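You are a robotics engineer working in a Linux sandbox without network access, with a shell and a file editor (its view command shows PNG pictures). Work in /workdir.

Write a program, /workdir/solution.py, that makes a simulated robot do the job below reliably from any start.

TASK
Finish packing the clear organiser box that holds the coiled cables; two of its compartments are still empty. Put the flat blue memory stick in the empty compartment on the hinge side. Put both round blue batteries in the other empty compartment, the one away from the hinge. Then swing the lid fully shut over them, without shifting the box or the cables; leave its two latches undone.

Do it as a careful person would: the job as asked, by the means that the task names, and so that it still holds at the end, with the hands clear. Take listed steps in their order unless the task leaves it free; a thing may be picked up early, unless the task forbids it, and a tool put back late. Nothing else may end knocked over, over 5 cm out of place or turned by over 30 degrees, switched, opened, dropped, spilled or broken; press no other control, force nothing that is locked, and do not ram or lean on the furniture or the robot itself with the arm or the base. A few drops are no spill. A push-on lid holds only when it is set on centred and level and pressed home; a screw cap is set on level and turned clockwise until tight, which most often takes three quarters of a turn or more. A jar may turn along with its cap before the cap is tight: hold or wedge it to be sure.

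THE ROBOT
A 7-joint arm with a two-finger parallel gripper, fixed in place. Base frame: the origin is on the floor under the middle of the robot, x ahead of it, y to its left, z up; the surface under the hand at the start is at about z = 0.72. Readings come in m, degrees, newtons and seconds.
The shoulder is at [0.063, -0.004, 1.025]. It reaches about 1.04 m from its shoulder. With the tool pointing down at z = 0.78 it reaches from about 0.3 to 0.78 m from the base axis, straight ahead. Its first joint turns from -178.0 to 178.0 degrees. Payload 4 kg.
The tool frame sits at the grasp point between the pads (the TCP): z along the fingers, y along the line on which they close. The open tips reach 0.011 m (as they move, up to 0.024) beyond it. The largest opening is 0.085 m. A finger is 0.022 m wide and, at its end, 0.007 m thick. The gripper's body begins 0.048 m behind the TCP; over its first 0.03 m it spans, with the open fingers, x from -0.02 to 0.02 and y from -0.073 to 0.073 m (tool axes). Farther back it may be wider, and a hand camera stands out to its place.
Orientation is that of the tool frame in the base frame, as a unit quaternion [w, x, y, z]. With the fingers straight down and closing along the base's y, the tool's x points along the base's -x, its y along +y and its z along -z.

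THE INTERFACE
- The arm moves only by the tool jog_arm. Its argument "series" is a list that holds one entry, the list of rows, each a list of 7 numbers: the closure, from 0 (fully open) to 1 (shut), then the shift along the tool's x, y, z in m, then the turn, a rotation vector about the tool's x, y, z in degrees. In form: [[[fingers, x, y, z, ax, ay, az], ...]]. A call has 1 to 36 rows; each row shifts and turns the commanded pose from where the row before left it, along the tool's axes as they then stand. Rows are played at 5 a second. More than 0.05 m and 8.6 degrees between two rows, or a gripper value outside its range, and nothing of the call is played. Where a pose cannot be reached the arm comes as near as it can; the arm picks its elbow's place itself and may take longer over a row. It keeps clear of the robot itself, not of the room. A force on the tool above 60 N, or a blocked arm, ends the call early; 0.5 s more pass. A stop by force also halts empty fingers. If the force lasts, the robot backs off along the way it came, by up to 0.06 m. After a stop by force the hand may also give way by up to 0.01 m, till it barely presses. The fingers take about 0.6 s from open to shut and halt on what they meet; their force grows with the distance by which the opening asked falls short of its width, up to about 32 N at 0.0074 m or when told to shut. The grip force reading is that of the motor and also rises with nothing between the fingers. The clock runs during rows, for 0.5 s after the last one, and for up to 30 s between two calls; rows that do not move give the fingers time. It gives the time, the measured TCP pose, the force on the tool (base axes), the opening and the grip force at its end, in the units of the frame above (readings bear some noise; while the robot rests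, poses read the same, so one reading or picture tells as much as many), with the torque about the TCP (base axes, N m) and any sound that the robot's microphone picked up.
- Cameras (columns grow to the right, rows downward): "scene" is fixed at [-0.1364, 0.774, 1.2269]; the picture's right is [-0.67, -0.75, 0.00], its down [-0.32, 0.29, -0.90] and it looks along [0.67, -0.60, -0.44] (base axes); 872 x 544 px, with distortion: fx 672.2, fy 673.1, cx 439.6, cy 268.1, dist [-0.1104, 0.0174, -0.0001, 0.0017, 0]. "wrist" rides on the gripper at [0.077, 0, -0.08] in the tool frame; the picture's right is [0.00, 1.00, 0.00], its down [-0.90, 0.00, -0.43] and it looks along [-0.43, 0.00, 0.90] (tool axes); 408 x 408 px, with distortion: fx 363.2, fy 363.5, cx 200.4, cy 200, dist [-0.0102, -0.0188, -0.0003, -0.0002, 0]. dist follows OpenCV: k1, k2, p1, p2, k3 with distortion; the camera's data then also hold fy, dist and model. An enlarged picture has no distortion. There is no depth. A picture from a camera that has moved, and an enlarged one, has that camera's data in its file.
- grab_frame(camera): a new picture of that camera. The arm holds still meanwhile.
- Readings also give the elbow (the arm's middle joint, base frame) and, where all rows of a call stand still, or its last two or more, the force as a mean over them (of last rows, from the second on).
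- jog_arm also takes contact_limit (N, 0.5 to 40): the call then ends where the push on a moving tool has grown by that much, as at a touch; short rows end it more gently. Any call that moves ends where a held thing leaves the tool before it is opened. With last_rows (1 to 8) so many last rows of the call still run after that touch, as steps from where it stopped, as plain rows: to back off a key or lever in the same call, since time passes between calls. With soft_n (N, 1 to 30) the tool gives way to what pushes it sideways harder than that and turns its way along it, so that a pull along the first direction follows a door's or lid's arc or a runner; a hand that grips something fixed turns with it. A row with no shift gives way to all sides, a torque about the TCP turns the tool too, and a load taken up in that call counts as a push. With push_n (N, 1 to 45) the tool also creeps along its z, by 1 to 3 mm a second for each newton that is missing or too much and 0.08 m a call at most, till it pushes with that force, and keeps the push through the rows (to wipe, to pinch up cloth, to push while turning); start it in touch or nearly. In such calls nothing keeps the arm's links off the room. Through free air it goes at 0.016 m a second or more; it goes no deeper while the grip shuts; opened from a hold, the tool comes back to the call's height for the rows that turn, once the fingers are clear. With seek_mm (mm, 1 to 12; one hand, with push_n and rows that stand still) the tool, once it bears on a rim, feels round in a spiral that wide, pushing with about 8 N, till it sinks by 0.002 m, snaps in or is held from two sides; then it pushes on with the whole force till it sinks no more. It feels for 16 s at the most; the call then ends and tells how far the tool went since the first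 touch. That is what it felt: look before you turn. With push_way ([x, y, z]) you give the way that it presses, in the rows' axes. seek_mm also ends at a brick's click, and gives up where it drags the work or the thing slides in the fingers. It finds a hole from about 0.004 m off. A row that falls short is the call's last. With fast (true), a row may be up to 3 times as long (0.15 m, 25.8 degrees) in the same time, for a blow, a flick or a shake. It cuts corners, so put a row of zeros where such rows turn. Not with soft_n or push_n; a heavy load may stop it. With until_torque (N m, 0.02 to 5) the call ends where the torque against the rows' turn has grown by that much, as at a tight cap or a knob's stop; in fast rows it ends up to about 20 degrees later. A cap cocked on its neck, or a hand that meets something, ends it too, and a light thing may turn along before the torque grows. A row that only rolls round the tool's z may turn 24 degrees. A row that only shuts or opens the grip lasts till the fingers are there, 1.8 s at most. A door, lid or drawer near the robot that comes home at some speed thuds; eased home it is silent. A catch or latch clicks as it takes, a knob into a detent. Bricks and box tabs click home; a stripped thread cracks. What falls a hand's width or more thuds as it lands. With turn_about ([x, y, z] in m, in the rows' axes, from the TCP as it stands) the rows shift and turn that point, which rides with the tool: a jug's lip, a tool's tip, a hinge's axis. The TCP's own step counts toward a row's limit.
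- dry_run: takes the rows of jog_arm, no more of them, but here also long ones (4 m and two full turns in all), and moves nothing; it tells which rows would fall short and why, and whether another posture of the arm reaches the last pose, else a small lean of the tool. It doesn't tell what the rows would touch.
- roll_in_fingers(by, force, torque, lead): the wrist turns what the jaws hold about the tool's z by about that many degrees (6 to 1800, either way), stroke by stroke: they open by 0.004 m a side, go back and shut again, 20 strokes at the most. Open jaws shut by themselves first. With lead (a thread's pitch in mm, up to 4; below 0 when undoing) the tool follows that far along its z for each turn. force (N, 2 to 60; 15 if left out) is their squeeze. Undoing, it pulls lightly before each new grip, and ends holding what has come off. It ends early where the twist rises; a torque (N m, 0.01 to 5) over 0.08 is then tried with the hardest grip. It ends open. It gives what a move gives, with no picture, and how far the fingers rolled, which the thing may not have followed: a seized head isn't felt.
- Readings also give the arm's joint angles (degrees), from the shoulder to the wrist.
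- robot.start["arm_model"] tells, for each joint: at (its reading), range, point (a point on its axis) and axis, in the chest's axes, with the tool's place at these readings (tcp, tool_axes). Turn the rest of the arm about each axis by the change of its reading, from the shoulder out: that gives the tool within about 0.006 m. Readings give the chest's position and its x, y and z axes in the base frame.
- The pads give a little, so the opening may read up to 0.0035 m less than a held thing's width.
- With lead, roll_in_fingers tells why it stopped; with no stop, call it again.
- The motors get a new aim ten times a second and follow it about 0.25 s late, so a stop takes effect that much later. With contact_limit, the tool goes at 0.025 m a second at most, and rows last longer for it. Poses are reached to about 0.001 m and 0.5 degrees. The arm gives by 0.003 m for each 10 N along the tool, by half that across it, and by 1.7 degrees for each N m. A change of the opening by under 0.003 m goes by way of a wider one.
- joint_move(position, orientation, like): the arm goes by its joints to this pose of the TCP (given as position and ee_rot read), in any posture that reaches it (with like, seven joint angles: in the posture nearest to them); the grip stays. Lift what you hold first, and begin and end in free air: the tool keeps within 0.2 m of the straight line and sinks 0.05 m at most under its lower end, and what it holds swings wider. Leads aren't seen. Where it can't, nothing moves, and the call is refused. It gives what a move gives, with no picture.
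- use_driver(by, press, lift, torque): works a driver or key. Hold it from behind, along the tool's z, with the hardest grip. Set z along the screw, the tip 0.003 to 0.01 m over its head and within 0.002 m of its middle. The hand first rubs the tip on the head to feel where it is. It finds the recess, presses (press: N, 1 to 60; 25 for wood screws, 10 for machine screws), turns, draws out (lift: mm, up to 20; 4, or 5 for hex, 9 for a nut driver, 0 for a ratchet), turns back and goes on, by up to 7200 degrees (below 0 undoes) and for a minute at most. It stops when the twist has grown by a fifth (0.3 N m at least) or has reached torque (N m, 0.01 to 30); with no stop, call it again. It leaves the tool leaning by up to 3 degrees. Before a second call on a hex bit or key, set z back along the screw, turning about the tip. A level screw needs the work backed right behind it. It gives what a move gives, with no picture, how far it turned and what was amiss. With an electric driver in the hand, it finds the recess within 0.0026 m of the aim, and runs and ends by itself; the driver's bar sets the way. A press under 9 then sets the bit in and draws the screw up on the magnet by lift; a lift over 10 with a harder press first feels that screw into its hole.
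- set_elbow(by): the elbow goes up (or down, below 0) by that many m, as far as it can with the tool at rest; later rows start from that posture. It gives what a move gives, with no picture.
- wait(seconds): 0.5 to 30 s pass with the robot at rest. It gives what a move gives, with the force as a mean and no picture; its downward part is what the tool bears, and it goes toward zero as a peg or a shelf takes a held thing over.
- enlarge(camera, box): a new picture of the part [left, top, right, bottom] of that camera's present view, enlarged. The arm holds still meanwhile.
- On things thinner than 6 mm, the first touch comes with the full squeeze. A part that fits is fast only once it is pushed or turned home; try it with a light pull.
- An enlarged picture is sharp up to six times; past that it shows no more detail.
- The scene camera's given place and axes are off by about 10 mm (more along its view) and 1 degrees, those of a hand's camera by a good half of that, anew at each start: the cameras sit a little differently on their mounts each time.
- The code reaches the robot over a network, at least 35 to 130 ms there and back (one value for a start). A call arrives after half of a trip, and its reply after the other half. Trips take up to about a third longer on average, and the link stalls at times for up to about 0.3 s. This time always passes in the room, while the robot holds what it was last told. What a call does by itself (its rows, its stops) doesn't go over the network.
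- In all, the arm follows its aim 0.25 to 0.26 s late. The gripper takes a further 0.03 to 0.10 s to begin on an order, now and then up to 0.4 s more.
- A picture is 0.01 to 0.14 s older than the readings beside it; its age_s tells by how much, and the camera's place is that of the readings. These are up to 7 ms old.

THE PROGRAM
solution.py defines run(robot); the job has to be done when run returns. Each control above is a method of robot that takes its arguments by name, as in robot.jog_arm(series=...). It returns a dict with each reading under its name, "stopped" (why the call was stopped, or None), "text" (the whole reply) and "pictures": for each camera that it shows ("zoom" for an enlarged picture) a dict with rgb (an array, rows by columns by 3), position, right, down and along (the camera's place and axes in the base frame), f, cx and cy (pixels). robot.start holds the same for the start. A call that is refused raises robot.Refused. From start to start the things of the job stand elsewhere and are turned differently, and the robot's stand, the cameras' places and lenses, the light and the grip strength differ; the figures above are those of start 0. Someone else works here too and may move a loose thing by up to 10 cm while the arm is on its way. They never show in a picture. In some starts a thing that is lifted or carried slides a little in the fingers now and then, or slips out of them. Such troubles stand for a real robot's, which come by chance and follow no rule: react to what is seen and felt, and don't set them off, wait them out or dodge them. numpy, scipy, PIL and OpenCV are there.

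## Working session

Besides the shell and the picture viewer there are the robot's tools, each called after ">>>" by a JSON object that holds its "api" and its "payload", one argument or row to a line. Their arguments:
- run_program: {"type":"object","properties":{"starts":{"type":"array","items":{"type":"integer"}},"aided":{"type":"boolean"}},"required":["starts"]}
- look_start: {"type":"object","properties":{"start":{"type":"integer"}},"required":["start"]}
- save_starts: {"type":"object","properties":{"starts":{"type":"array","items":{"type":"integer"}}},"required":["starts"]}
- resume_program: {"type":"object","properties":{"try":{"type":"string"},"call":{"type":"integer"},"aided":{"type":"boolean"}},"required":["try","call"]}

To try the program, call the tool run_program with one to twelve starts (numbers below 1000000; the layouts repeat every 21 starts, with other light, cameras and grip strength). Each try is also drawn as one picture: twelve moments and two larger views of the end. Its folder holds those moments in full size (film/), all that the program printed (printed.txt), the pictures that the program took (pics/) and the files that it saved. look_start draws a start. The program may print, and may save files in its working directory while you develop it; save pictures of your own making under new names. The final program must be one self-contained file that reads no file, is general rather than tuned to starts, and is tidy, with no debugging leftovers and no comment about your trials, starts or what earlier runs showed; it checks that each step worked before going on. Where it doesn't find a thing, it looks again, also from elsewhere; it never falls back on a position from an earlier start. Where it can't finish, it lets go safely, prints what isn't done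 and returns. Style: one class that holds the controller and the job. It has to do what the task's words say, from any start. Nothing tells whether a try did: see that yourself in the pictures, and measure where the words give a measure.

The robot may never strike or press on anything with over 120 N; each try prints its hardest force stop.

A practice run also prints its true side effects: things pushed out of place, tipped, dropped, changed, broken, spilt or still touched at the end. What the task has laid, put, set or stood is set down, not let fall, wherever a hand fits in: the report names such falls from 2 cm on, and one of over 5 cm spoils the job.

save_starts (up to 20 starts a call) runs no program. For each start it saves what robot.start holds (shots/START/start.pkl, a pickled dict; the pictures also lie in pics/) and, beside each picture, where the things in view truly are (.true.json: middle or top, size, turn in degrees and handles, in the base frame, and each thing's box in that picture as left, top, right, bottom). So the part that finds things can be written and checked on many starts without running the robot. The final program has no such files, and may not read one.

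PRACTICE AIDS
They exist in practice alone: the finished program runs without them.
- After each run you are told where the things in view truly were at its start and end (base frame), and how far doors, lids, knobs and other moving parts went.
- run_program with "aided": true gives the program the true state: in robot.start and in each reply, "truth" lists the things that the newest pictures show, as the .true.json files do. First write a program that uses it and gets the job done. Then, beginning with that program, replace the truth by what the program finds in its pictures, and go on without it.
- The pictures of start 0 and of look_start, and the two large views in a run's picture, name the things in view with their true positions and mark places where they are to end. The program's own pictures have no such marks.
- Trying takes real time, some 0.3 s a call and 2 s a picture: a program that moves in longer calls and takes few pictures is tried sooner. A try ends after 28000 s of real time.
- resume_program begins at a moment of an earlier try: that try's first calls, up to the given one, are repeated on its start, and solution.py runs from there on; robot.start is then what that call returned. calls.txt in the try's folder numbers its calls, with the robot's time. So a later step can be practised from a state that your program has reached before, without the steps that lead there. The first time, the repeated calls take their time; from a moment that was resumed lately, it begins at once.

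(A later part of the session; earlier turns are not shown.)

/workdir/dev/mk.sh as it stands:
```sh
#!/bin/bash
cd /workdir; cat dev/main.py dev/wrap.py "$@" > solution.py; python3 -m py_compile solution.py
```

```bash
cd /workdir; sed -n 420,830p dev/main.py
```

```text
        return box @ pose((0, HINGE_Y, RIM_Z), roll=-angle)

    def find_lid(self, pics, box):
        """How clearly the outline of a raised lid shows at the box's hinge side, and at what angle."""
        angles = np.arange(66.0, 140.0)
        outline = np.array([(x, 0.001 - LID_LENGTH, 0.001) for x in np.linspace(-0.09, 0.09, 30)]
                           + [(x, -y, 0.001) for x in (-RIM_X, RIM_X) for y in np.linspace(0.02, 0.12, 25)])
        points = apply(self.lid_frame(box, angles), outline)
        total, count = 0, 0
        for pic in pics:
            ridge = cv2.morphologyEx(cv2.GaussianBlur(self.shade(pic), (0, 0), 0.8), cv2.MORPH_TOPHAT, np.ones((9, 9)))
            values, seen = self.sample(pic, np.tanh(ridge / 0.12), points)
            total, count = total + (values * seen).sum(1), count + seen.sum(1)
        score = total / (count + 20)
        return float(score.max() - np.median(score)), float(angles[np.argmax(score)])

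    def empty_column(self, pics):
        """The middle of the pair of compartments with the plainest floors."""
        cells = np.array([[(x, y, 0.008) for y in ROWS.values()] for x in COLUMNS])
        points = apply(self.box, cells[:, :, None, None] + self.grid(0.018, 0.001))
        busy = np.median([self.sample(pic, self.shade(pic), points)[0].std((2, 3)) for pic in pics], 0)
        return COLUMNS[int(np.argmin(busy.sum(1)))]

    def measure_box(self, guess, overview):
        """Looks at a supposed box from all round; calibrates the camera on it and finds its hinge side."""
        pics, guesses = [], []
        for roll, lean in ((0, 22), (60, 5), (130, 12), (-60, 12), (-130, 0)):
            if not self.visit(self.viewpoint(guess[:3, 3] + [0, 0, 0.02], 0.315, roll * share, lean) for share in (1, 0.75, 0.5)):
                continue
            pic = self.picture((20, 20, 388, 388))
            yaw = bearing(guess[:3, 0])
            if not pics:
                score, found = self.match_box(pic, guess[:3, 3], 0.22, yaw + np.arange(-6, 7, 2), (-0.01, 0, 0.01), 0.002)
                if score < 0.68:
                    return False
                guess, yaw = raised(found, self.table - found[2, 3]), bearing(found[:3, 0])
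            score, found = self.match_box(pic, guess[:3, 3], 0.14, yaw + np.arange(-2, 3), np.arange(-0.024, 0.025, 0.006), 0.001)
            if score > 0.75:
                pics.append(pic)
                guesses.append(found)
        if len(pics) < 4:
            return False
        box, lines = self.fit_box(pics, guesses, True)
        if len(lines) < 80 * len(pics):
            return False
        sides = [box, box @ pose(yaw=180)]
        lids = [self.find_lid(pics + overview, side) for side in sides]
        side = int(lids[1] > lids[0])
        self.box, self.lid, self.table = sides[side], lids[side][1], box[2, 3]
        if self.column is None:
            self.column = self.empty_column(pics)
        if self.look_down(apply(self.box, np.array([self.column * 0.8, -0.015, 0])), 0.185):
            pics.append(self.picture((20, 20, 388, 388)))
            self.box, _ = self.fit_box(pics, [self.box] * len(pics), True)
            self.table = self.box[2, 3]
        return True

    def survey(self, radii=(0.58,)):
        """Yields pictures of the table from high up, beginning where blue things show to the scene camera."""
        self.grip(1)
        self.note_spots(dict(self.robot.grab_frame(camera="scene")["pictures"]["scene"], fixed=True))
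        seen = np.mean(self.spots, 0) if self.spots else self.tool[:3, 3]
        middle = bearing(seen - self.shoulder)
        for radius, offset in itertools.product(radii, (0, 30, 60, -30, -60, 90, -90)):
            target = apply(pose([*self.shoulder[:2], self.table], middle + offset), np.array([radius, 0, 0]))
            if abs(middle + offset) < 112 and self.visit(self.viewpoint(target, height, 0, 25.5) for height in (0.53, 0.44)):
                pic = self.picture()
                self.note_spots(pic)
                yield target, pic

    def find_box(self):
        for target, pic in self.survey((0.58, 0.45, 0.68)):
            score, guess = self.match_box(pic, target, 0.36, np.arange(-90, 90, 2.5), (0,), 0.002)
            if score > 0.62 and self.measure_box(guess, [pic]):
                return
        raise Trouble("the box was not found")

    # ------------------------------------------------------------------ finding the blue things

    @staticmethod
    def surface(shape, blue_only=False):
        """Points on a thing, or on its blue part, in the thing's frame."""
        ring = np.column_stack([np.cos(np.arange(16) * np.pi / 8), np.sin(np.arange(16) * np.pi / 8)])
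        ring = np.sign(ring.round(6)) * (np.array([shape.width, shape.height]) / 2 - shape.bevel) + ring * shape.bevel
        tail, neck, tip = -shape.length / 2, shape.length / 2 - shape.metal, shape.length / 2
        if shape.kind == "stick":
            slices = [(tail, 0.7), (tail + 0.0027, 1), (neck - 0.0027, 1), (neck, 0.7), (tip, 0.7)]
        else:
            slices = [(tail + 0.0003, 1), (neck, 1), (tip, 1)]
        return np.array([(x, *point * size) for x, size in slices[:len(slices) - blue_only] for point in ring])

    def body(self, thing, scale=1.0):
        return apply(thing.pose, self.surface(thing.shape) * scale)

    @staticmethod
    def blue(pic):
        """Where the picture is clearly bluer than the table."""
        red, _, blue = cv2.split(cv2.GaussianBlur(pic["rgb"].astype(np.float32), (0, 0), 0.8))
        red = red * np.percentile((blue + 1) / (red + 1), 30)
        return (blue - red) / (blue + red + 12) > 0.2

    @staticmethod
    def blobs(mask, pixel):
        """The pixels of each patch in a mask; pixel is the size of one pixel in metres."""
        def kernel(size):
            return np.ones((round(size / pixel) | 1,) * 2, np.uint8)

        mask = cv2.morphologyEx(mask.astype(np.uint8), cv2.MORPH_OPEN, kernel(0.001))
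        count, labels = cv2.connectedComponents(cv2.dilate(mask, kernel(0.003)))
        labels = labels * mask
        sizes = np.bincount(labels.ravel(), minlength=count) * pixel ** 2
        return [np.argwhere(labels == label)[:, ::-1].astype(np.float32) for label in range(1, count) if sizes[label] > 3e-5]

    @staticmethod
    def halves(pixels, pixel):
        """Parts the pixels of two things that touch, by the straight cut that leaves the slimmest parts."""
        def cut(points, angle, offset, gap=0.0):
            side = (points - middle) @ (np.cos(angle), np.sin(angle)) * pixel - offset
            return points[side > gap], points[side < -gap]

        def bulk(line):
            hulls = [cv2.convexHull(part) for part in cut(few, *line) if len(part)]
            return sum(min(cv2.minAreaRect(hull)[1]) ** 2 + 2 * cv2.contourArea(hull) for hull in hulls)

        middle, few = pixels.mean(0), pixels[::len(pixels) // 1500 + 1]
        best = min(itertools.product(np.radians(np.arange(0, 180, 2)), np.arange(-0.008, 0.0081, 0.0008)), key=bulk)
        return [part for part in cut(pixels, *best, 0.0006) if len(part)]

    def patches(self, pic, within=True):
        """The blue patches of about a thing's size: their outlines and their middles on the table."""
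        found, pixel = [], (self.camera(pic)[0][2] - self.table) / pic["f"]
        for blob in self.blobs(self.blue(pic) & within, pixel):
            for part in self.halves(blob, pixel) if 0.024 < min(cv2.minAreaRect(blob)[1]) * pixel < 0.05 else [blob]:
                outline = cv2.convexHull(part)[:, 0]
                flat = self.on_plane(pic, outline, self.table + 0.007)
                if len(part) * pixel ** 2 > 8e-5 and 1.5e-4 < cv2.contourArea(flat[:, :2].astype(np.float32)) < 3e-3:
                    found.append(Patch(outline, (flat.max(0) + flat.min(0)) / 2))
        return found

    def behind_lid(self, pic, points):
        """Tells whether the picture shows any of the points through the lid, which washes colours out."""
        return self.box is not None and self.gaps(np.linspace(self.camera(pic)[0], points, 100).reshape(-1, 3)).lid.min() < 0.002

    def note_spots(self, pic):
        """Notes where the picture shows something blue, and forgets the places that it shows to be bare."""
        if not pic.get("fixed"):
            self.spots = [spot for spot in self.spots if self.behind_lid(pic, spot)
                          or np.abs((self.project(pic, spot) - (204, 150)) / (150, 100)).max() > 1]
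        for _, place in self.patches(pic):
            if 0.25 < np.hypot(*(place - self.shoulder)[:2]) < 0.93:
                self.spots = [spot for spot in self.spots if np.linalg.norm(spot - place) > 0.012] + [place]

    def outline_errors(self, pic, outline, thing, ends=None):
        """How far the blue part of a thing overshoots an outline: all round, or at these ends of its middle line."""
        eye, points = apply(np.linalg.inv(thing.pose), self.camera(pic)[0]), self.surface(thing.shape, True)
        if thing.shape.kind == "battery":
            points = points[points[:, 1] > -1e-6]
            points[:, 0] -= 0.004 * np.sign(points[:, 0]) * (points[:, 1] < 0.004)       # the grazing flanks show no blue
            points = apply(pose(roll=bearing(eye[1:])), points)
        if ends is not None:
            points = points[(np.abs(points[:, 1]) < 0.003) & ((points[:, 0] < 0) | (points[:, 2] * eye[2] > 0))]
        model, directions = self.project(pic, apply(thing.pose, points)), DIRECTIONS if ends is None else ends
        return ((model @ directions).max(0) - (outline @ directions).max(0)) * np.linalg.norm(eye) / pic["f"]

    def fit_thing(self, views, start, spread, ends=None):
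        """Fits a thing to its outlines; spread is how far x, y, z, yaw, pitch and roll may stray from the start."""
        def unpack(state):
            values = state * spread
            return Thing(start.shape, start.pose @ pose(values[:3], *values[3:]))

        def misfit(state):
            return np.concatenate([self.outline_errors(*view, unpack(state), ends) for view in views])

        state = least_squares(lambda state: np.r_[softened(misfit(state) / 0.0005) / 2, state], np.zeros(6)).x
        return unpack(state), float(np.sqrt(np.mean(misfit(state) ** 2)))

    def metal_shows(self, pic, thing):
        """How strongly a bright strip shows where the thing has its metal end."""
        neck = thing.shape.length / 2 - thing.shape.metal
        x, y = np.meshgrid(np.linspace(neck + 0.002, neck + 0.009, 20), np.linspace(-0.0095, 0.0095, 48))
        values, _ = self.sample(pic, self.shade(pic), apply(thing.pose, np.stack([x, y, np.full_like(x, 0.002)], -1)))
        profile = gaussian_filter1d(values.reshape(48, 4, 5).mean(2), 1, 0)
        ground = np.maximum(np.minimum.accumulate(profile), np.minimum.accumulate(profile[::-1])[::-1])
        return (profile - ground)[8:40].mean()

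    def identify(self, views, tolerance):
        """The thing that the outlines in two pictures belong to, lying flat or propped up, or None."""
        fits = []
        ground = self.table + FLOOR_Z * self.in_box(self.on_plane(*views[0], self.table + 0.007).mean(0))
        for shape in SHAPES:
            flat = self.on_plane(*views[0], ground + shape.height / 2)
            middle, sides, yaw = cv2.minAreaRect((flat[:, :2] * 1000).astype(np.float32))
            frame = pose([*np.divide(middle, 1000), flat[0, 2]], yaw + 90 * (sides[1] > sides[0])) @ pose((shape.metal / 2, 0, 0))
            thing, misfit = self.fit_thing(views, Thing(shape, frame), (0.02, 0.02, 0.0003, 30, 0.3, 0))
            fits.append((misfit + 0.0003 * (shape.height > shape.width), thing))
        if min(misfit for misfit, _ in fits) > 0.0009:
            for flat_misfit, flat in fits[:]:
                thing, misfit = self.fit_thing(views, flat, (0.02, 0.02, 0.01, 30, 8, 10 * (flat.shape.kind == "stick")))
                if misfit < 0.6 * flat_misfit and thing.pose[2, 3] > flat.pose[2, 3] + 0.004:
                    fits.append((misfit + 0.0004, thing))
        misfit, thing = min(fits, key=lambda fit: fit[0])
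        return self.right_way_round(thing, [pic for pic, _ in views]) if misfit < tolerance else None

    def right_way_round(self, thing, pics):
        """The thing with its metal end on the side where metal shows and no wall of the box is in the way."""
        def likelihood(option):
            end = (option.shape.length / 2 - np.linspace(0.004, option.shape.metal, 8))[:, None] * (1, 0, 0)
            blocked = self.gaps(apply(option.pose, end)).walls.min() < -0.0005
            return sum(self.metal_shows(pic, option) for pic in pics) - blocked

        return max(thing, Thing(thing.shape, thing.pose @ pose((-thing.shape.metal, 0, 0), 180)), key=likelihood)

    def stereo(self, target, reach):
        """Two close-ups of the target from places along the hinge's direction, and the last wide picture."""
        pics = []
        points = target + self.grid(reach * 1.01, reach * 0.5).reshape(-1, 3)
        for index in range(2):
            if index:
                away = self.box[:3, 0] * np.sign((target - self.camera(wide)[0]) @ self.box[:3, 0])
                self.follow([shifted(self.tool, 0.07 * away)], rest=2)
            wide = self.picture()
            pics.append(self.close_up(wide, points))
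        return pics, wide

    @staticmethod
    def nearest(patches, place):
        return min(patches, key=lambda patch: np.linalg.norm(patch.place - place))

    def inspect(self, spot):
        """Looks closely at the blue thing nearest to a spot; gives it and a wide picture round it."""
        self.grip(1)
        for aside in (0, 0, -0.035, 0.025):
            inward = self.box[:3, 0] * np.sign((self.shoulder - spot) @ self.box[:3, 0])
            if not self.look_down(spot - 0.035 * inward + aside * self.box[:3, 1]):
                break
            wide = self.picture()
            self.note_spots(wide)
            loose = [patch for patch in self.patches(wide) if not self.is_packed(patch.place)]
            if not loose:
                break
            previous, spot = spot, self.nearest(loose, spot).place
            if np.linalg.norm(spot - previous) > 0.025:
                continue
            pics, wide = self.stereo(spot, 0.04)
            views = [(pic, self.nearest(patches, spot).outline) for pic in pics if (patches := self.patches(pic))]
            thing = self.identify(views, 0.002) if len(views) == 2 else None
            if thing:
                return thing, wide
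        return None, None

    def is_packed(self, place):
        return any(self.gap_to(thing, place) < 0.003 for things in self.packed.values() for thing in things)

    def lies_well(self, thing):
        """Tells whether a thing lies in its own compartment, all below the rim."""
        x, y, z = apply(np.linalg.inv(self.box), self.body(thing)).T
        return (np.abs(x - self.column).max() < CELL_X + 0.005 and np.abs(y - ROWS[thing.shape.kind]).max() < CELL_Y + 0.005
                and z.max() < RIM_Z)

    def seek(self, kind):
        """Finds a thing of this kind that is not packed yet."""
        others = []

        def nearby():
            while (spots := [spot for spot in self.spots if not self.is_packed(spot)
                             and all(np.linalg.norm((spot - other)[:2]) > 0.018 for other in others)]):
                spot = min(spots, key=lambda spot: np.linalg.norm(spot - self.tool[:3, 3]))
                thing, wide = self.inspect(spot)
                if thing and thing.shape.kind == kind:
                    return thing, wide
                others.extend([spot, thing.pose[:3, 3]] if thing else [spot])
            return None

        found = nearby()
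        for radii in ((0.58,), (0.7, 0.42)):
            if found is None:
                others.clear()
                found = next(filter(None, (nearby() for _ in self.survey(radii))), None)
        if found is None:
            raise Trouble(f"no further {kind} was found")
        return found

    def take_stock(self):
        """Looks into the two compartments and notes what lies properly in each."""
        self.grip(1)
        for attempt in range(2):
            target = apply(self.box, np.array([self.column, 0, 0.008]))
            self.look_down(target - 0.035 * self.box[:3, 0])
            pics, wide = self.stereo(target, 0.062)
            if self.refresh_box(wide) or attempt:
                break
            if not self.measure_box(self.box, []):
                self.find_box()
        self.note_spots(wide)
        for kind, row in ROWS.items():
            cell = apply(self.box, self.corners((self.column - CELL_X - 0.002, row - CELL_Y - 0.001, 0.008),
                                                (self.column + CELL_X + 0.002, row + CELL_Y + 0.001, 0.008)))
            first, second = (self.patches(pic, self.region(pic, cell)) for pic in pics)
            things = [self.identify([(pics[0], patch.outline), (pics[1], self.nearest(second, patch.place).outline)], 0.003)
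                      for patch in first if second]
            self.packed[kind] = [thing for thing in things if thing and thing.shape.kind == kind and self.lies_well(thing)]

    # ------------------------------------------------------------------ clearances

    @staticmethod
    def tip(width):
        """How far the fingertips reach beyond the TCP at this opening."""
        return np.sqrt(0.0575 ** 2 - (width / 2 - 0.0057) ** 2) - 0.0332

    @staticmethod
    def along(chain):
        """Points on a chain of straight lines, so close that the lid cannot pass between them."""
        return np.vstack([np.linspace(a, b, 1 + int(np.linalg.norm(np.subtract(a, b)) / 0.008), endpoint=False)
                          for a, b in zip(chain, chain[1:])])

    def prism(self, outline, half):
        """Points on the edges of a part with this outline in the tool's x and z, and this half width."""
        sides = [self.along([(x, y, z) for x, z in outline + outline[:1]]) for y in (-half, half)]
        return np.vstack(sides + [self.along([(x, -half, z), (x, half, z)])[1:] for x, z in outline])

    @functools.cache
    def hand(self, width):
        """Points on the outside of the hand at this opening, in the tool's frame."""
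        half, tip = width / 2, self.tip(width)
        pad = [(0.011, half, 0), (0.011, half + 0.0065, 0), (0.011, half + 0.0065, 0.037), (0.014, half + 0.012, 0.04),
               (0.0175, half + 0.013, 0.062), (0.02, 0.022, 0.115)]
        back = [(0, half + 0.0065, 0), (0.009, half + 0.0115, 0.0065), (0.009, half + 0.013, 0.01), (0.009, half + 0.013, 0.037),
                (0.009, half + 0.03, 0.045), (0.007, 0.066, 0.092), (0.012, 0.042, 0.11)]
        fingers = [(x * i, y * j, tip - height) for chain in (pad, back) for x, y, height in self.along(chain)
                   for i in (-1, 1) for j in (-1, 1)]
        z, turn = np.linspace(-0.094, -0.2, 150), np.arange(150) * 2.4
        radius = np.interp(-z, (0.094, 0.14, 0.2), (0.039, 0.04, 0.047))
        wrist = np.column_stack([radius * np.cos(turn), radius * np.sin(turn), z])
        block = self.prism([(-0.033, -0.084), (-0.054, -0.084), (-0.054, -0.126)], 0.018)
        camera = self.prism([(0.05, -0.105), (0.064, -0.096), (0.087, -0.085), (0.097, -0.107)], 0.013)
        bracket = self.prism([(0.04, -0.141), (0.079, -0.141), (0.079, -0.164)], 0.046)
        return np.vstack([fingers, wrist, block, camera, bracket])

    @staticmethod
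    def distance(*excess):
        """Signed distance to a block, from how far a point lies beyond its faces along each axis."""
        return np.sqrt(sum(np.maximum(part, 0) ** 2 for part in excess)) + np.minimum(np.maximum.reduce(excess), 0)

    def gaps(self, points):
        """Distances of points to the box's walls, to the room that its cables may take up, and to its lid."""
        x, y, z = np.moveaxis(apply(np.linalg.inv(self.box), points), -1, 0)
        outside = np.maximum(np.abs(x) - RIM_X, np.abs(y) - RIM_Y) - 0.0015
        inside = np.minimum(CELL_X - np.minimum(np.abs(x), np.abs(np.abs(x) - COLUMNS[2])), CELL_Y - np.abs(np.abs(y) - ROWS["stick"]))
        walls = self.distance(np.maximum(outside, inside), z - RIM_Z)
        cables = self.distance(np.maximum(outside + 0.003, CELL_X + 0.003 - np.abs(x - self.column)), z - RIM_Z - 0.008)
        x, y, z = np.moveaxis(apply(np.linalg.inv(self.lid_frame(self.box, self.lid)), points), -1, 0)
        length = (LID_LENGTH + LATCH_LENGTH) / 2
        lid = self.distance(np.abs(x) - RIM_X - 0.0015, np.abs(y + length) - length,
                            np.abs(z - LID_THICKNESS / 2) - LID_THICKNESS / 2 - 0.001)
        return Gaps(walls, cables, lid)

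    def crowding(self, points):
        walls, cables, lid = self.gaps(points)
        return shortfall(np.minimum(walls, cables), 0.0045, 0.002) + shortfall(lid, 0.011, 0.004)

    def collides(self, points, margin=0.001):
        walls, _, lid = self.gaps(points)
        return min(walls.min(), lid.min(), points[..., 2].min() - self.table + 0.003) < margin

    def has_headroom(self, tool, opening):
        """Tells whether the hand can come down to this pose without brushing the lid."""
        stops = [tool, *self.ascent(tool)]
        poses = np.vstack([self.sweep(first, last, 0.008) for first, last in zip(stops, stops[1:])])
        return self.gaps(apply(poses, self.hand(opening))).lid.min() > 0.003

    def in_box(self, place):
        return bool((np.abs(apply(np.linalg.inv(self.box), place)[:2]) < (RIM_X, RIM_Y)).all())

    def gap_to(self, thing, points):
        x, y, z = np.moveaxis(apply(np.linalg.inv(thing.pose), points), -1, 0)
        return self.distance(np.abs(x) - thing.shape.length / 2, np.hypot(y, z) - thing.shape.width / 2)

    def clutter(self, pic, thing):
        """A cost for hand points near what lies round a thing: low things of colour, and tall bright bedding."""
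        rgb, cell, reach = cv2.blur(pic["rgb"].astype(np.float32), (3, 3)), 0.002, 0.16
        middle = np.array([*thing.pose[:2, 3], self.table])
        plane = middle + self.grid(reach, cell)
        wood = np.median(self.sample(pic, rgb[..., 2].copy(), middle + self.grid(0.045, cell))[0])
        bright = rgb[..., 2] > 1.9 * wood + 10
        box = np.vstack([apply(self.box, self.corners((-0.105, -0.07, 0), (0.105, 0.075, RIM_Z))),
                         apply(self.lid_frame(self.box, self.lid), self.corners((-0.105, -0.15, 0), (0.105, 0, 0.008)))])
        bright &= ~self.region(pic, box)
        small = bright | self.blue(pic) | (rgb[..., 0] > 2 * rgb[..., 1] + 10)
        small &= ~self.region(pic, self.body(thing, (1.12, 1.3, 1)))
        low, seen = self.sample(pic, small.astype(np.float32), plane + [0, 0, 0.009])
        free = cv2.distanceTransform(((low < 0.5) | ~seen).astype(np.uint8), cv2.DIST_L2, 5).clip(0, 100) * cell
        tall, _ = self.sample(pic, bright.astype(np.float32), plane + [0, 0, 0.055])
        tall = cv2.morphologyEx((tall > 0.5).astype(np.uint8), cv2.MORPH_OPEN, np.ones((15, 15), np.uint8))
        depth = cv2.distanceTransform(cv2.dilate(tall, np.ones((7, 7), np.uint8)), cv2.DIST_L2, 5).clip(0, 100) * cell
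        bedding = np.where(depth > 0, np.minimum(0.06 + 0.9 * depth, 0.19), -1)

        def cost(points):
            local = points - middle
            where = np.moveaxis((local[..., 1::-1] + reach) / cell, -1, 0)
            gaps = self.distance(map_coordinates(free, where, order=1, mode="nearest"), local[..., 2] - 0.02)
            heads = local[..., 2] - map_coordinates(bedding, where, order=0, mode="nearest")
            return np.minimum(shortfall(gaps, 0.005, 0.004), 2) + np.tanh(shortfall(heads, 0.012, 0.03)) * 2

        return cost

    # ------------------------------------------------------------------ planning

    def plan_release(self, held, start):
        """The cost and the tool's pose of the best way to lay a held thing in its compartment."""
        shape, in_hand = held
        kind, row = shape.kind, ROWS[shape.kind]
```

```bash
cd /workdir; sed -n 830,1230p dev/main.py
```

```text
        kind, row = shape.kind, ROWS[shape.kind]
        body, hand = self.body(held), self.hand(shape.width + 0.004)
        rest = self.box[2, 3] + FLOOR_Z

        def rate(states):
            x, y, rise, yaw, pitch, roll = states.T
            tools = self.box @ pose(np.column_stack([self.column + x, row + y, 0 * x]), yaw, pitch, roll) @ np.linalg.inv(in_hand)
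            points = apply(tools, np.vstack([body, hand]))
            lift = rest - points[..., 2].min(1) + np.abs(rise)
            points[..., 2] += lift[:, None]
            tools[:, 2, 3] += lift
            drop = points[:, :len(body), 2].mean(1) - rest - shape.height / 2
            cost = self.crowding(points[:, :len(body)]) + self.crowding(points[:, len(body):]) + (drop / 0.008) ** 2
            cost += self.strain(tools) + (pitch / 30) ** 2 + (roll / 60) ** 2 + (1 - tools[:, :3, 0] @ start[:3, 0]) / 10
            for other in self.packed[kind]:
                beside = apply(np.linalg.inv(other.pose) @ tools @ in_hand, np.array([[-0.025, 0, 0], [0.025, 0, 0]]))[..., 1]
                cost += shortfall(self.gap_to(other, points), 0.001, 0.0015)
                cost += shortfall(beside * np.sign(beside.sum(1, keepdims=True) + 1e-9), 0.009, 0.003)
            if kind == "battery" and not self.packed[kind]:
                cost += (0.012 - y) / 0.003 + (np.sin(np.radians(yaw)) / 0.2) ** 2
            return cost, tools

        yaws = (40, -40, 140, -140) if kind == "stick" else (0, 180)
        starts = [(0, y, rise) for y in (-0.007, 0.007) for rise in (0.002, 0.014)] if self.packed[kind] else [(0, 0, 0)]
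        states = np.array([(*start, yaw, 0, 0) for yaw in yaws for start in starts], float)
        moves = np.vstack([np.zeros(6), np.eye(6), -np.eye(6)]) * (0.003, 0.003, 0.003, 6, 6, 6)
        for scale in (1, 1, 1, 1, 0.5, 0.5, 0.5, 0.5, 0.25, 0.25, 0.25, 0.12, 0.12):
            trials = states[:, None] + moves * scale
            cost = rate(trials.reshape(-1, 6))[0].reshape(len(states), -1)
            states = trials[np.arange(len(states)), cost.argmin(1)]
            states = states[cost.min(1) < cost.min() * 3 + 10]
        cost, tools = rate(states)
        return float(cost.min()), tools[np.argmin(cost)]

    def plan_grasps(self, thing, clutter):
        """Ways to pick a thing up, best first: the tool's pose, the opening, and the pose of the release."""
        shape, frame, spare = thing.shape, thing.pose, thing.pose[2, 3] - self.table - thing.shape.height / 2
        rolls, rises = (0,) if shape.kind == "stick" else (0, -12, 12), (0, 0.004)
        if spare < 0.005:
            frame, rises = pose(frame[:3, 3] - (0, 0, max(spare - FLOOR_Z, 0)), bearing(frame[:3, 0])), (0,)
        options = []
        for yaw, lean, along in itertools.product((0, 180), (0, -6, 6, -12, 12, -22, 22, -30, 30), (-0.014, -0.007, 0, 0.007, 0.014)):
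            picks = []
            for roll, play, rise in itertools.product(rolls, (0.013, 0.008), rises):
                tool = pose((along, 0, 0), roll=roll) @ hand_pose(yaw=yaw, lean=lean) @ pose((0, 0, -self.tip(shape.width)))
                lowest = apply(tool, self.hand(shape.width))[:, 2].min() + shape.height / 2 - rise
                tool = frame @ tool @ pose((0, 0, lowest / -tool[2, 2]))
                points = apply(tool, self.hand(shape.width + play))
                cost = (self.crowding(points) + clutter(points) + self.strain(tool) + self.strain(raised(tool, 0.04))
                        + (lean / 40) ** 2 + (roll / 18) ** 2 + (along / 0.016) ** 2 + (0.013 - play) / 0.016 + rise / 0.004)
                cost += 15 * sum(angle_between(tool, other) < 15 for other in self.failures_near(thing))
                if not any(self.collides(apply(tool, self.hand(shape.width + play * share))) for share in (1, 0.5, 0)):
                    picks.append((float(cost), tool, shape.width + play))
            options += sorted(picks, key=lambda pick: pick[0])[:1]
        plans = []
        for cost, tool, opening in sorted(options, key=lambda option: option[0])[:64]:
            if len(plans) >= 12 and cost > min(plan[0] for plan in plans):
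                break
            more, release = self.plan_release(self.gripped(tool, Thing(shape, frame)), tool)
            plans.append((cost + more, tool, opening, release))
        return [plan[1:] for plan in sorted(plans, key=lambda plan: plan[0])]

    def failures_near(self, thing):
        return [grasp for grasp in self.failed_grasps if np.linalg.norm((grasp - thing.pose)[:2, 3]) < 0.025]

    def choose_grasp(self, thing, clutter):
        """The best grasp and opening that the arm can carry through, or None if the thing is hemmed in."""
        if len(self.failures_near(thing)) < 3:
            for grasp, opening, release in self.plan_grasps(thing, clutter):
                held = self.gripped(grasp, thing)
                lifted, hover = self.hovering(grasp, held), self.hovering(release, held)
                way = self.has_headroom(grasp, opening) and self.route(lifted, hover, held)
                if way and self.reachable([*self.flight(grasp), lifted, *way[::2], hover, release]):
                    return grasp, opening
        return None

    def plan_drag(self, thing, clutter):
        """Where the fingertips begin and end, on top of a thing, to slide or roll it to where it can be gripped."""
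        shape, middle, yaw = thing.shape, thing.pose[:3, 3], bearing(thing.pose[:3, 0])
        rolls = shape.kind == "battery"
        grasp = hand_pose(middle + (0, 0, self.tip(shape.width) - shape.height / 2), yaw)
        fingers, body = apply(grasp, self.hand(shape.width + 0.013)), self.body(thing)
        options = []
        for way, length in itertools.product((-90, 90) if rolls else range(0, 360, 45), (0.006, 0.012, 0.018, 0.026)):
            ahead = pose(yaw=yaw + way)[:3, 0]
            passing = body + np.linspace(0, length, 8)[1:, None, None] * ahead
            cost = self.crowding(fingers + length * ahead) + clutter(fingers + length * ahead) + clutter(passing).mean()
            cost += 100 * self.collides(passing, -0.0015) + length / 0.05
            for turn, lean, lead in itertools.product((0, 180), (0, -15, 15), (0, 0.004, 0.008)):
                start = hand_pose(middle + lead * ahead + (0, 0, shape.height / 2), yaw + way + turn, lean) @ pose((0, 0, -self.tip(0)))
                stroke = np.array([start, shifted(start, length * ahead * (1 + rolls))])
                tips = apply(stroke, self.hand(0.005))
                more = (self.crowding(tips) + self.strain(stroke)).max() + 100 * self.collides(tips) + abs(lean) / 5 + lead / 0.01
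                options.append((cost + more, stroke))
        for cost, stroke in sorted(options, key=lambda option: option[0])[:10]:
            if cost < 100 and all(self.has_headroom(end, 0.005) for end in stroke) and self.reachable([*self.flight(stroke[0]), stroke[1]]):
                return stroke
        raise Trouble(f"the {shape.kind} lies where the hand cannot take it")

    @staticmethod
    def gripped(tool, thing):
        """A thing as it sits in the hand when the fingers have shut on it."""
        local = np.linalg.inv(tool) @ thing.pose
        along = local[:3, 0] * (1, 0, 1) / np.hypot(local[0, 0], local[2, 0])
        across = np.array([0, np.sign(local[1, 1]), 0])
        local[:3, :3], local[1, 3] = np.column_stack([along, across, np.cross(along, across)]), 0
        return Thing(thing.shape, local)

    def laden(self, held):
        return np.vstack([self.body(held), self.hand(held.shape.width)])

    def hovering(self, tool, held):
        """The pose over this one at which the hand and what it holds clear the rim."""
        return raised(tool, max(self.table + RIM_Z + 0.015 - apply(tool, self.laden(held))[:, 2].min(), 0.02))

    def route(self, start, goal, held):
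        """A low way for the hand with a thing in it, round the lid and beside the cables, or None."""
        points = self.laden(held)
        height = max(start[2, 3], goal[2, 3])
        ring = [apply(self.box, np.array([x, y, height - self.table])) for x in (-0.2, self.column, 0.2)
                for y in (-0.16, -0.03, 0.05, 0.19) if x != self.column or abs(y) > 0.1]
        way = goal[:3, 3] - start[:3, 3]
        early = start[:3, 3] + way * min(0.1 / max(np.linalg.norm(way), 1e-6), 0.5)

        def leg(first, last):
            poses = self.sweep(first, last, 0.02, 6.0)
            walls, cables, lid = self.gaps(apply(poses, points))
            x, y, z = apply(np.linalg.inv(self.box), (poses @ held.pose)[:, :3, 3]).T
            astray = ((np.abs(x) < RIM_X) & (np.abs(y) < RIM_Y)
                      & ((np.abs(x - self.column) > CELL_X + 0.003) | (np.abs(y - ROWS[held.shape.kind]) > CELL_Y)))
            risk = shortfall(np.minimum(walls, cables), 0.008, 0.003) + shortfall(lid, 0.012, 0.003) + self.strain(poses) / 3
            return risk.max() + 0.02 * len(poses) + 0.3 * astray.sum() + 8 * max(z.max() - 0.07, 0), list(poses)

        def stops(frame, places):
            return [shifted(frame, place - frame[:3, 3]) for place in places]

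        firsts = stops(start, [start[:3, 3], early, *ring]) + [self.cruising(start)]
        lasts = stops(goal, [goal[:3, 3], *ring]) + [self.cruising(goal)]
        outs = [leg(start, stop) for stop in firsts]
        ins = [leg(stop, goal) for stop in lasts]
        far = np.linalg.norm(way) > 0.2
        best = (np.inf, None)
        for i, j in sorted(itertools.product(range(len(outs)), range(len(ins))), key=lambda at: outs[at[0]][0] + ins[at[1]][0]):
            cost = outs[i][0] + ins[j][0] + 0.5 * (far and i == 0)
            if cost < best[0]:
                more, middle = leg(firsts[i], lasts[j])
                best = min(best, (cost + more, outs[i][1] + middle + ins[j][1]), key=lambda option: option[0])
        return None if self.collides(apply(np.array(best[1]), points), 0) else best[1]

    # ------------------------------------------------------------------ picking and placing

    def outline_near(self, pic, thing, scale):
        """The outline of all the blue in and round the place where a thing is expected."""
        pixel = np.linalg.norm(thing.pose[:3, 3] - self.camera(pic)[0]) / pic["f"]
        blobs = self.blobs(self.blue(pic) & self.region(pic, self.body(thing, scale)), pixel)
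        return cv2.convexHull(np.vstack(blobs))[:, 0] if blobs else None

    def still_there(self, thing):
        """Tells whether a thing under the hand lies where it was found, as far as the camera can see it."""
        pic = self.picture()
        if self.behind_lid(pic, self.body(thing)):
            return True
        outline = self.outline_near(pic, thing, (1.4, 1.7, 1.2))
        if outline is None:
            return False
        seen, misfit = self.fit_thing([(pic, outline)], thing, (0.01, 0.01, 0.001, 10, 1, 0))
        shift = np.abs(apply(np.linalg.inv(thing.pose), seen.pose[:3, 3]))
        return misfit < 0.002 and shift[0] < 0.006 and shift[1] < 0.003 and angle_between(seen.pose, thing.pose) < 8

    def drag(self, start, end):
        self.failed_grasps.clear()
        self.grip(0.005)
        if self.fly(self.ascent(start)[0]) and not self.lower(raised(start, 0.03), 0.008, 5.0):
            self.settle(raised(start, 0.03))
            touched = self.lower(raised(start, 0.005), 0.003, 2.0) or self.lower(raised(start, -0.004), 0.001, 2.0)
            if touched and self.tool[2, 3] < start[2, 3] + 0.008:
                self.follow([shifted(self.tool, (end - start)[:3, 3])], 0.002, push_n=2.0)

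    def pick(self, thing, grasp, opening):
        """Picks a thing up; tells whether it is held."""
        shape = thing.shape
        self.failed_grasps.append(grasp)
        self.grip(opening)
        if not self.fly(self.ascent(grasp)[0]) or self.lower(raised(grasp, 0.03), 0.008, 5.0) or not self.still_there(thing):
            return False
        self.settle(raised(grasp, 0.03))
        if not self.lower(raised(grasp, 0.005), 0.003):
            self.lower(raised(grasp, -0.003), 0.001)
        if self.tool[2, 3] > grasp[2, 3] + 0.004:
            return False
        self.follow([raised(self.tool, 0.0007)])
        self.grip(0)
        if not shape.width - 0.0045 < self.reading["grip_width"] < shape.width + 0.002:
            self.grip(opening)
            return False
        self.failed_grasps.pop()
        self.held = self.gripped(self.tool, thing)
        if self.source is None or not self.in_box(thing.pose[:3, 3]):
            self.source = self.tool
        self.spots = [spot for spot in self.spots if self.gap_to(thing, spot) > 0.005]
        self.follow([self.hovering(self.tool, self.held)], 0.008)
        return self.holding()

    def holding(self):
        """Tells whether a thing is in the fingers; if it has slipped out, notes where."""
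        if self.held and self.reading["grip_width"] < self.held.shape.width / 2:
            self.spots.append(np.array([*self.tool[:2, 3], self.table + 0.007]))
            self.held = None
            self.grip(0.012)
        return self.held is not None

    def follow_slide(self, pic):
        """Corrects the held thing's pose from where its blue part begins and ends in a picture."""
        thing, ends = Thing(self.held.shape, self.tool @ self.held.pose), np.array([[0, 0], [1, -1]])
        outline = self.outline_near(pic, thing, (1.6, 0.006 / thing.shape.width, 1.5))
        if outline is None:
            return
        errors = self.outline_errors(pic, outline, thing, ends)
        if abs(errors.sum()) > 0.005:                  # one end lies in shadow or in front of another blue thing
            ends = ends[:, [np.argmin(np.abs(errors))]]
        if np.abs(self.outline_errors(pic, outline, thing, ends)).max() > 0.0017:
            thing, _ = self.fit_thing([(pic, outline)], thing, (0.004, 0, 0.006, 0, 8, 0), ends)
            self.held = Thing(thing.shape, np.linalg.inv(self.tool) @ thing.pose)

    def carry(self, goal):
        """Brings the held thing over a pose; tells whether it is still held."""
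        way = self.route(self.tool, self.hovering(goal, self.held), self.held)
        if way is None:
            raise Trouble("there is no free way for the hand")
        if not self.follow(way, 0.025, 7.0, rest=1) and self.holding():
            raise Trouble("the arm was stopped on its way: " + self.reading["stopped"])
        return self.holding()

    def release(self, touched):
        if touched:
            self.follow([raised(self.tool, 0.002)])
        width, self.held = self.held.shape.width, None
        self.grip(width + 0.004)
        self.follow([raised(self.tool, 0.03)], 0.004)

    def place(self):
        """Carries the held thing to its compartment and lays it there, or else puts it back for a new grip."""
        for _ in range(3):
            if not self.carry(self.plan_release(self.held, self.tool)[1]):
                return
            pic = self.picture()
            if not self.box_in_place(pic):
                break
            self.follow_slide(pic)
            _, goal = self.plan_release(self.held, self.tool)
            hover = self.hovering(goal, self.held)
            if self.collides(apply(np.array([hover, goal]), self.laden(self.held)), 0):
                break
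            if angle_between(hover, self.tool) > 20:
                continue
            self.follow([hover], 0.008, 4.0, rest=1)
            self.settle(hover)
            touched = self.lower(raised(goal, 0.006)) or self.lower(raised(goal, 0.0018), 0.001)
            if not self.holding():
                return
            if self.tool[2, 3] < goal[2, 3] + 0.008:
                return self.release(touched)
            self.follow([hover], 0.005)
        self.put_back()

    def put_back(self):
        """Sets the held thing down on the table."""
        if self.holding() and self.carry(self.source):
            touched = self.lower(raised(self.source, 0.001))
            self.spots.append(np.array([*self.tool[:2, 3], self.table + 0.007]))
            self.release(touched)

    def pack(self, kind):
        """Makes one attempt to get a further thing of this kind into its compartment."""
        thing, wide = self.seek(kind)
        if self.lies_well(thing):
            self.packed[kind].append(thing)
            return
        clutter = self.clutter(wide, thing)
        plan = self.choose_grasp(thing, clutter)
        if plan is None:
            self.drag(*self.plan_drag(thing, clutter))
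        elif self.pick(thing, *plan):
            self.place()
        elif not self.in_box(thing.pose[:3, 3]):
            self.withdraw()
            return
        self.withdraw()
        self.take_stock()

    def withdraw(self):
        self.follow([raised(self.tool, 0.03)], 0.01)
        self.follow(self.ascent(self.tool), 0.025)

    # ------------------------------------------------------------------ the lid

    def lid_path(self, side, tilt, lean, gap):
        """Poses that bring the lid down with its free edge between the fingers.

        The edge rests on the lower finger, which lies as flat as the arm allows and keeps drawing back
        from the hinge, so that it does not wedge the box away.
        """
        ahead, slant = 14, np.radians(lean)
        angles = np.r_[np.arange(self.lid - ahead, 20, -3.0), np.arange(18, 2.9, -1.5)]
        depths = np.interp(angles, (3, 18, 55), (0.003, 0.017, min(0.031, 0.036 * np.cos(slant))))
        edges = apply(self.lid_frame(pose(), angles), np.array([[0, -LID_LENGTH, 0]]))[:, 0]
        frames = self.box @ pose(edges, roll=np.minimum(90 - ahead - angles, tilt))
        tool = pose((0, gap / 2, 0.011 * abs(np.sin(slant)))) @ hand_pose(yaw=side, lean=lean) @ pose((0, 0, -self.tip(gap)))
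        tool[0, 3] = 0.03 * tool[0, 2]
        return frames @ pose(depths[:, None] * (0, 0, -1)) @ tool

    def look_at_lid(self):
        """Tells whether the lid still stands up, and notes its angle."""
        self.grip(1)
        pics = []
        for x in (0.06, -0.06):
            self.look_down(apply(self.box, np.array([x, -0.03, 0])), 0.45)
            pics.append(self.picture())
        score, angle = self.find_lid(pics, self.box)
        if score > 0.33:
            self.lid = angle
        return score > 0.33

    def swing_lid(self):
        gap, options = 0.046, []
        for side, tilt, lean in itertools.product((0, 180), (60, 50, 40, 30, 20), (0, -16, 16, -32, 32)):
            path = self.lid_path(side, tilt, lean, gap)
            options.append((self.strain(path).max() + (60 - tilt) / 10 + (lean / 40) ** 2, path))
        for _, path in sorted(options, key=lambda option: option[0]):
            above = shifted(path[0], -0.055 * self.lid_frame(self.box, self.lid)[:3, 1])
            away = shifted(path[-1], self.box[:3, :3] @ (0, -0.014, 0))
            if self.reachable([*self.flight(above), *path[::2], away]):
                break
        else:
            raise Trouble("the arm cannot follow the lid")
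        self.grip(gap)
        if not self.fly(above):
            return
        self.settle(above)
        if self.follow([path[0]], 0.004, contact_limit=3.0):
            self.follow(path[:-8])
            self.follow(path[-8:], 0.002)
            self.follow([away], 0.0015)
            self.follow([shifted(away, self.box[:3, :3] @ (0, -0.015, 0.01))], 0.01)
        self.withdraw()

    def press_lid(self):
        """Presses lightly on the front of the lid; tells whether it lies on the rim."""
        options = self.box @ hand_pose((0, -0.045, RIM_Z + LID_THICKNESS + self.tip(0) + 0.001), np.arange(0, 360, 90))
        self.grip(0.008)
        if not self.visit(raised(options[np.argsort(self.strain(options))], 0.04)):
            return False
        shut = min(options, key=lambda option: angle_between(option, self.tool))
        touched = self.lower(raised(shut, 0.006), 0.003) or self.lower(raised(shut, -0.005), 0.0006)
        height = self.tool[2, 3] - shut[2, 3]
        self.follow([raised(self.tool, 0.01)], 0.002)
        self.withdraw()
        return touched and abs(height) < 0.0035

    def shut_lid(self):
        self.look_at_lid()
        for _ in range(3):
            self.swing_lid()
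            if not self.look_at_lid() and self.press_lid():
                return
        raise Trouble("the lid is not fully shut")

    # ------------------------------------------------------------------ the job

    def missing(self):
        """The kinds of the things that are not packed yet, in the task's order."""
        return [kind for kind, count in WANTED.items() for _ in range(count - len(self.packed[kind]))]

    def let_go(self):
        try:
            self.put_back()
        except (Trouble, self.robot.Refused):
            if self.holding():
                self.release(self.lower(raised(self.tool, self.table - self.tool[2, 3])))
        self.withdraw()

    def run(self):
        try:
            self.find_box()
            for _ in range(ATTEMPTS):
                if self.missing():
                    self.pack(self.missing()[0])
            if self.missing():
                raise Trouble("too many attempts failed")
            self.shut_lid()
            print("The stick and both batteries are packed and the lid is shut.")
        except (Trouble, self.robot.Refused) as trouble:
            undone = [f"packing a {kind}" for kind in self.missing()] + ["shutting the lid"]
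            print(f"Stopped: {trouble}. Not done: {', '.join(undone)}.")
            self.let_go()


def run(robot):
    Packer(robot).run()
```

```bash
cd /workdir; cat runs/028_*/dbg.txt | cut -c1-200 | head -60; dev/mk.sh; cat dev/odd.py; cat dev/brief.sh; cat dev/x_drop.py
```

```text
[0] survey ((0.58, 0.45, 0.68),)
[4] JOINT_MOVE
[22]   fit_box 5 [2.2, 3.4, -1.3] 0.5 [399, 456] [3.3, -0.8, 1.7, 3.2, 2.4, -4.0]
[22] lid [ 0.5 88. ]
[22] lid [ 0.17 70.  ]
[25]   fit_box 6 [0.0, -0.0, -0.2] 0.0 [448, 505] [2.0, -0.7, 1.8, 3.6, 6.1, -3.8]
[25] measure_box True ([514.9, 401.7, 718.5], [-89.4, 0.0, 0.0], 88.0, 0.0668, [2.0, -0.7, 1.8, 3.6, 6.1, -3.8])
[0] survey ((0.58, 0.45, 0.68),)
[23]   fit_box 5 [-0.8, -1.7, 0.3] -0.2 [371, 424] [-0.1, 3.0, 2.4, 4.8, -4.5, -1.1]
[23] lid [ 0.55 88.  ]
[23] lid [ 0.13 69.  ]
[26]   fit_box 6 [-0.0, 0.0, 0.0] 0.0 [408, 468] [0.0, 2.8, 2.4, 4.3, -4.8, -1.8]
[26] measure_box True ([17.2, 514.2, 720.3], [-0.2, 0.0, 0.0], 88.0, 0.0668, [0.0, 2.8, 2.4, 4.3, -4.8, -1.8])
[0] survey ((0.58, 0.45, 0.68),)
[23]   fit_box 5 [4.6, 3.3, 11.4] -0.4 [376, 409] [2.4, -0.1, -7.9, 8.2, 4.9, 3.3]
[23] lid [ 0.47 88.  ]
[23] lid [ 0.15 67.  ]
[26]   fit_box 6 [-0.0, 0.0, 0.0] 0.4 [421, 470] [1.5, 0.4, -8.0, 9.5, 7.5, -2.4]
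[26] measure_box True ([58.3, 564.7, 719.5], [-0.1, 0.0, 0.0], 88.0, 0.0668, [1.5, 0.4, -8.0, 9.5, 7.5, -2.4])
[0] survey ((0.58, 0.45, 0.68),)
[23]   fit_box 5 [-3.2, -1.7, 11.4] -0.9 [396, 430] [-2.4, 0.6, -10.6, -4.0, -1.3, 8.3]
[23] lid [ 0.51 88.  ]
[23] lid [ 0.11 68.  ]
[26]   fit_box 6 [-0.0, 0.0, -0.1] -0.1 [443, 482] [-2.6, -0.0, -10.4, -5.7, -0.8, 9.9]
[26] measure_box True ([60.0, 565.1, 719.3], [0.0, 0.0, 0.0], 88.0, 0.0668, [-2.6, -0.0, -10.4, -5.7, -0.8, 9.9])
import sys,glob,re,numpy as np,subprocess
for d in sorted(sum((glob.glob(f'/workdir/runs/{r}*') for r in sys.argv[1:]),[]),key=lambda d:(d.split('/')[-1][:3],int(d.split('start')[-1]))):
    L=open(d+'/dbg.txt').read().split('\n'); out=[]; mv=[]; ends=[]; go=[]; ins=0
    for l in L:
        s=l.replace(', ',',').replace('-0.0','0').replace('.0,',',').replace('.0]',']')
        if 'MOVED' in l: mv.append(l.split(']')[0][1:]+('m' if 'marker' in l else ''))
        elif '  ends' in l:
            m=re.search(r'ends \[(.*?),(.*?)\]',l); e=max(abs(float(m[1])),abs(float(m[2]))) if m else 99
            ends.append(e)
            if e>1.7: out.append(s)
        elif 'let go' in l: go.append(s.split('let go ')[1].split(' tilt')[0].replace('true-est ','e').replace('False ','').replace('True ','T'))
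        elif re.search('DRAG|DROP|STOP|SLID|WRONG|WEAK|ODD|NOT |PUT BACK|JOINT_MOVE|None|PICK False|PRESS False|Traceback|Error|dry|measure_box False',l) or ('survey' in l and l!=L[0]): out.append(s)
        elif 'SOUND' in l: out.append(s.replace("SOUND ['heard: ",'').replace("']",''))
        if 'inspect' in l: ins+=1
    print('==',d.split('/')[-1],'moved',','.join(mv),'ends',ends,'inspects',ins); print('  go',*go)
    print('  '+' | '.join(o[:130] for o in out))
print(subprocess.run(['python3','/workdir/dev/slides.py',*sys.argv[1:]],capture_output=True,text=True).stdout)
#!/bin/bash
# brief.sh RUNPREFIX
for d in /workdir/runs/$1*; do echo "== $(basename $d)"; grep -vE "lower False|  metal|fit 2|fit_box|inspect .*\('|^\[[0-9]*\] grasp|PLACE True|PICK True" $d/dbg.txt | sed -e 's/, /,/g' -e 's/-0\.0\b/0/g' -e 's/\b0\.0\b/0/g' | cut -c1-${2:-170}; done
ATTEMPTS = 40
def dropper(job, plan):
    """plan: list of (kind, x, y, bottom z, yaw, roll) in the box frame (mm)."""
    plain = job.place
    def place():
        if not plan or plan[0][0] != job.held.shape.kind[0]: return plain()
        _, x, y, z, yaw, roll = plan.pop(0)
        opts = [job.box @ pose((x / 1e3, y / 1e3, z / 1e3 + job.held.shape.height / 2), yaw + t, 0, roll) @ np.linalg.inv(job.held.pose) for t in (0, 180)]
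        g = min(opts, key=lambda g: job.strain(g) + job.crowding(apply(g, job.hand(0.03))))
        job.carry(g); job.settle(job.hovering(g, job.held)); job.lower(g, 0.003)
        if not job.holding(): return
        w = job.held.shape.width; job.held = None; job.grip(w + 0.006); job.spots.append(np.array([*job.tool[:2, 3], 0.727]))
        job.follow([raised(job.tool, 0.02)], 0.004); job.robot.grab_frame(camera='wrist')
        T = [t for t in job.robot.now if t['name'] in ('usb stick', 'aa battery')]
        job.say('DROP', (x, y, z, yaw), [(mm(apply(np.linalg.inv(job.box), np.array(t['centre']))), t.get('tilt')) for t in sorted(T, key=lambda t: np.linalg.norm(t['centre'] - job.tool[:3, 3]))[:1]])
    job.place = place
PLANS = [[('s', 115, -25, 30, 90, 0), ('s', 67, -48, 30, 0, 0), ('b', 112, -25, 30, 90, 0), ('b', 67, -8, 32, 90, 0)],
         [('s', 85, 30, 34, 20, 0), ('s', 60, 5, 34, 70, 0), ('b', 85, -32, 34, 10, 0), ('b', 67, 12, 30, 0, 0)],
         [('s', 0, -31, 38, 30, 0), ('b', 60, -76, 30, 0, 0), ('b', 30, -35, 38, 0, 0)]]
def custom(job):
    job.find_box(); dropper(job, list(PLANS[int(abs(job.box[0, 3]) * 1e3 > 170) + int(job.box[0, 3] * 1e3 > 250)])); job.find_box = lambda: None; job.run()
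```

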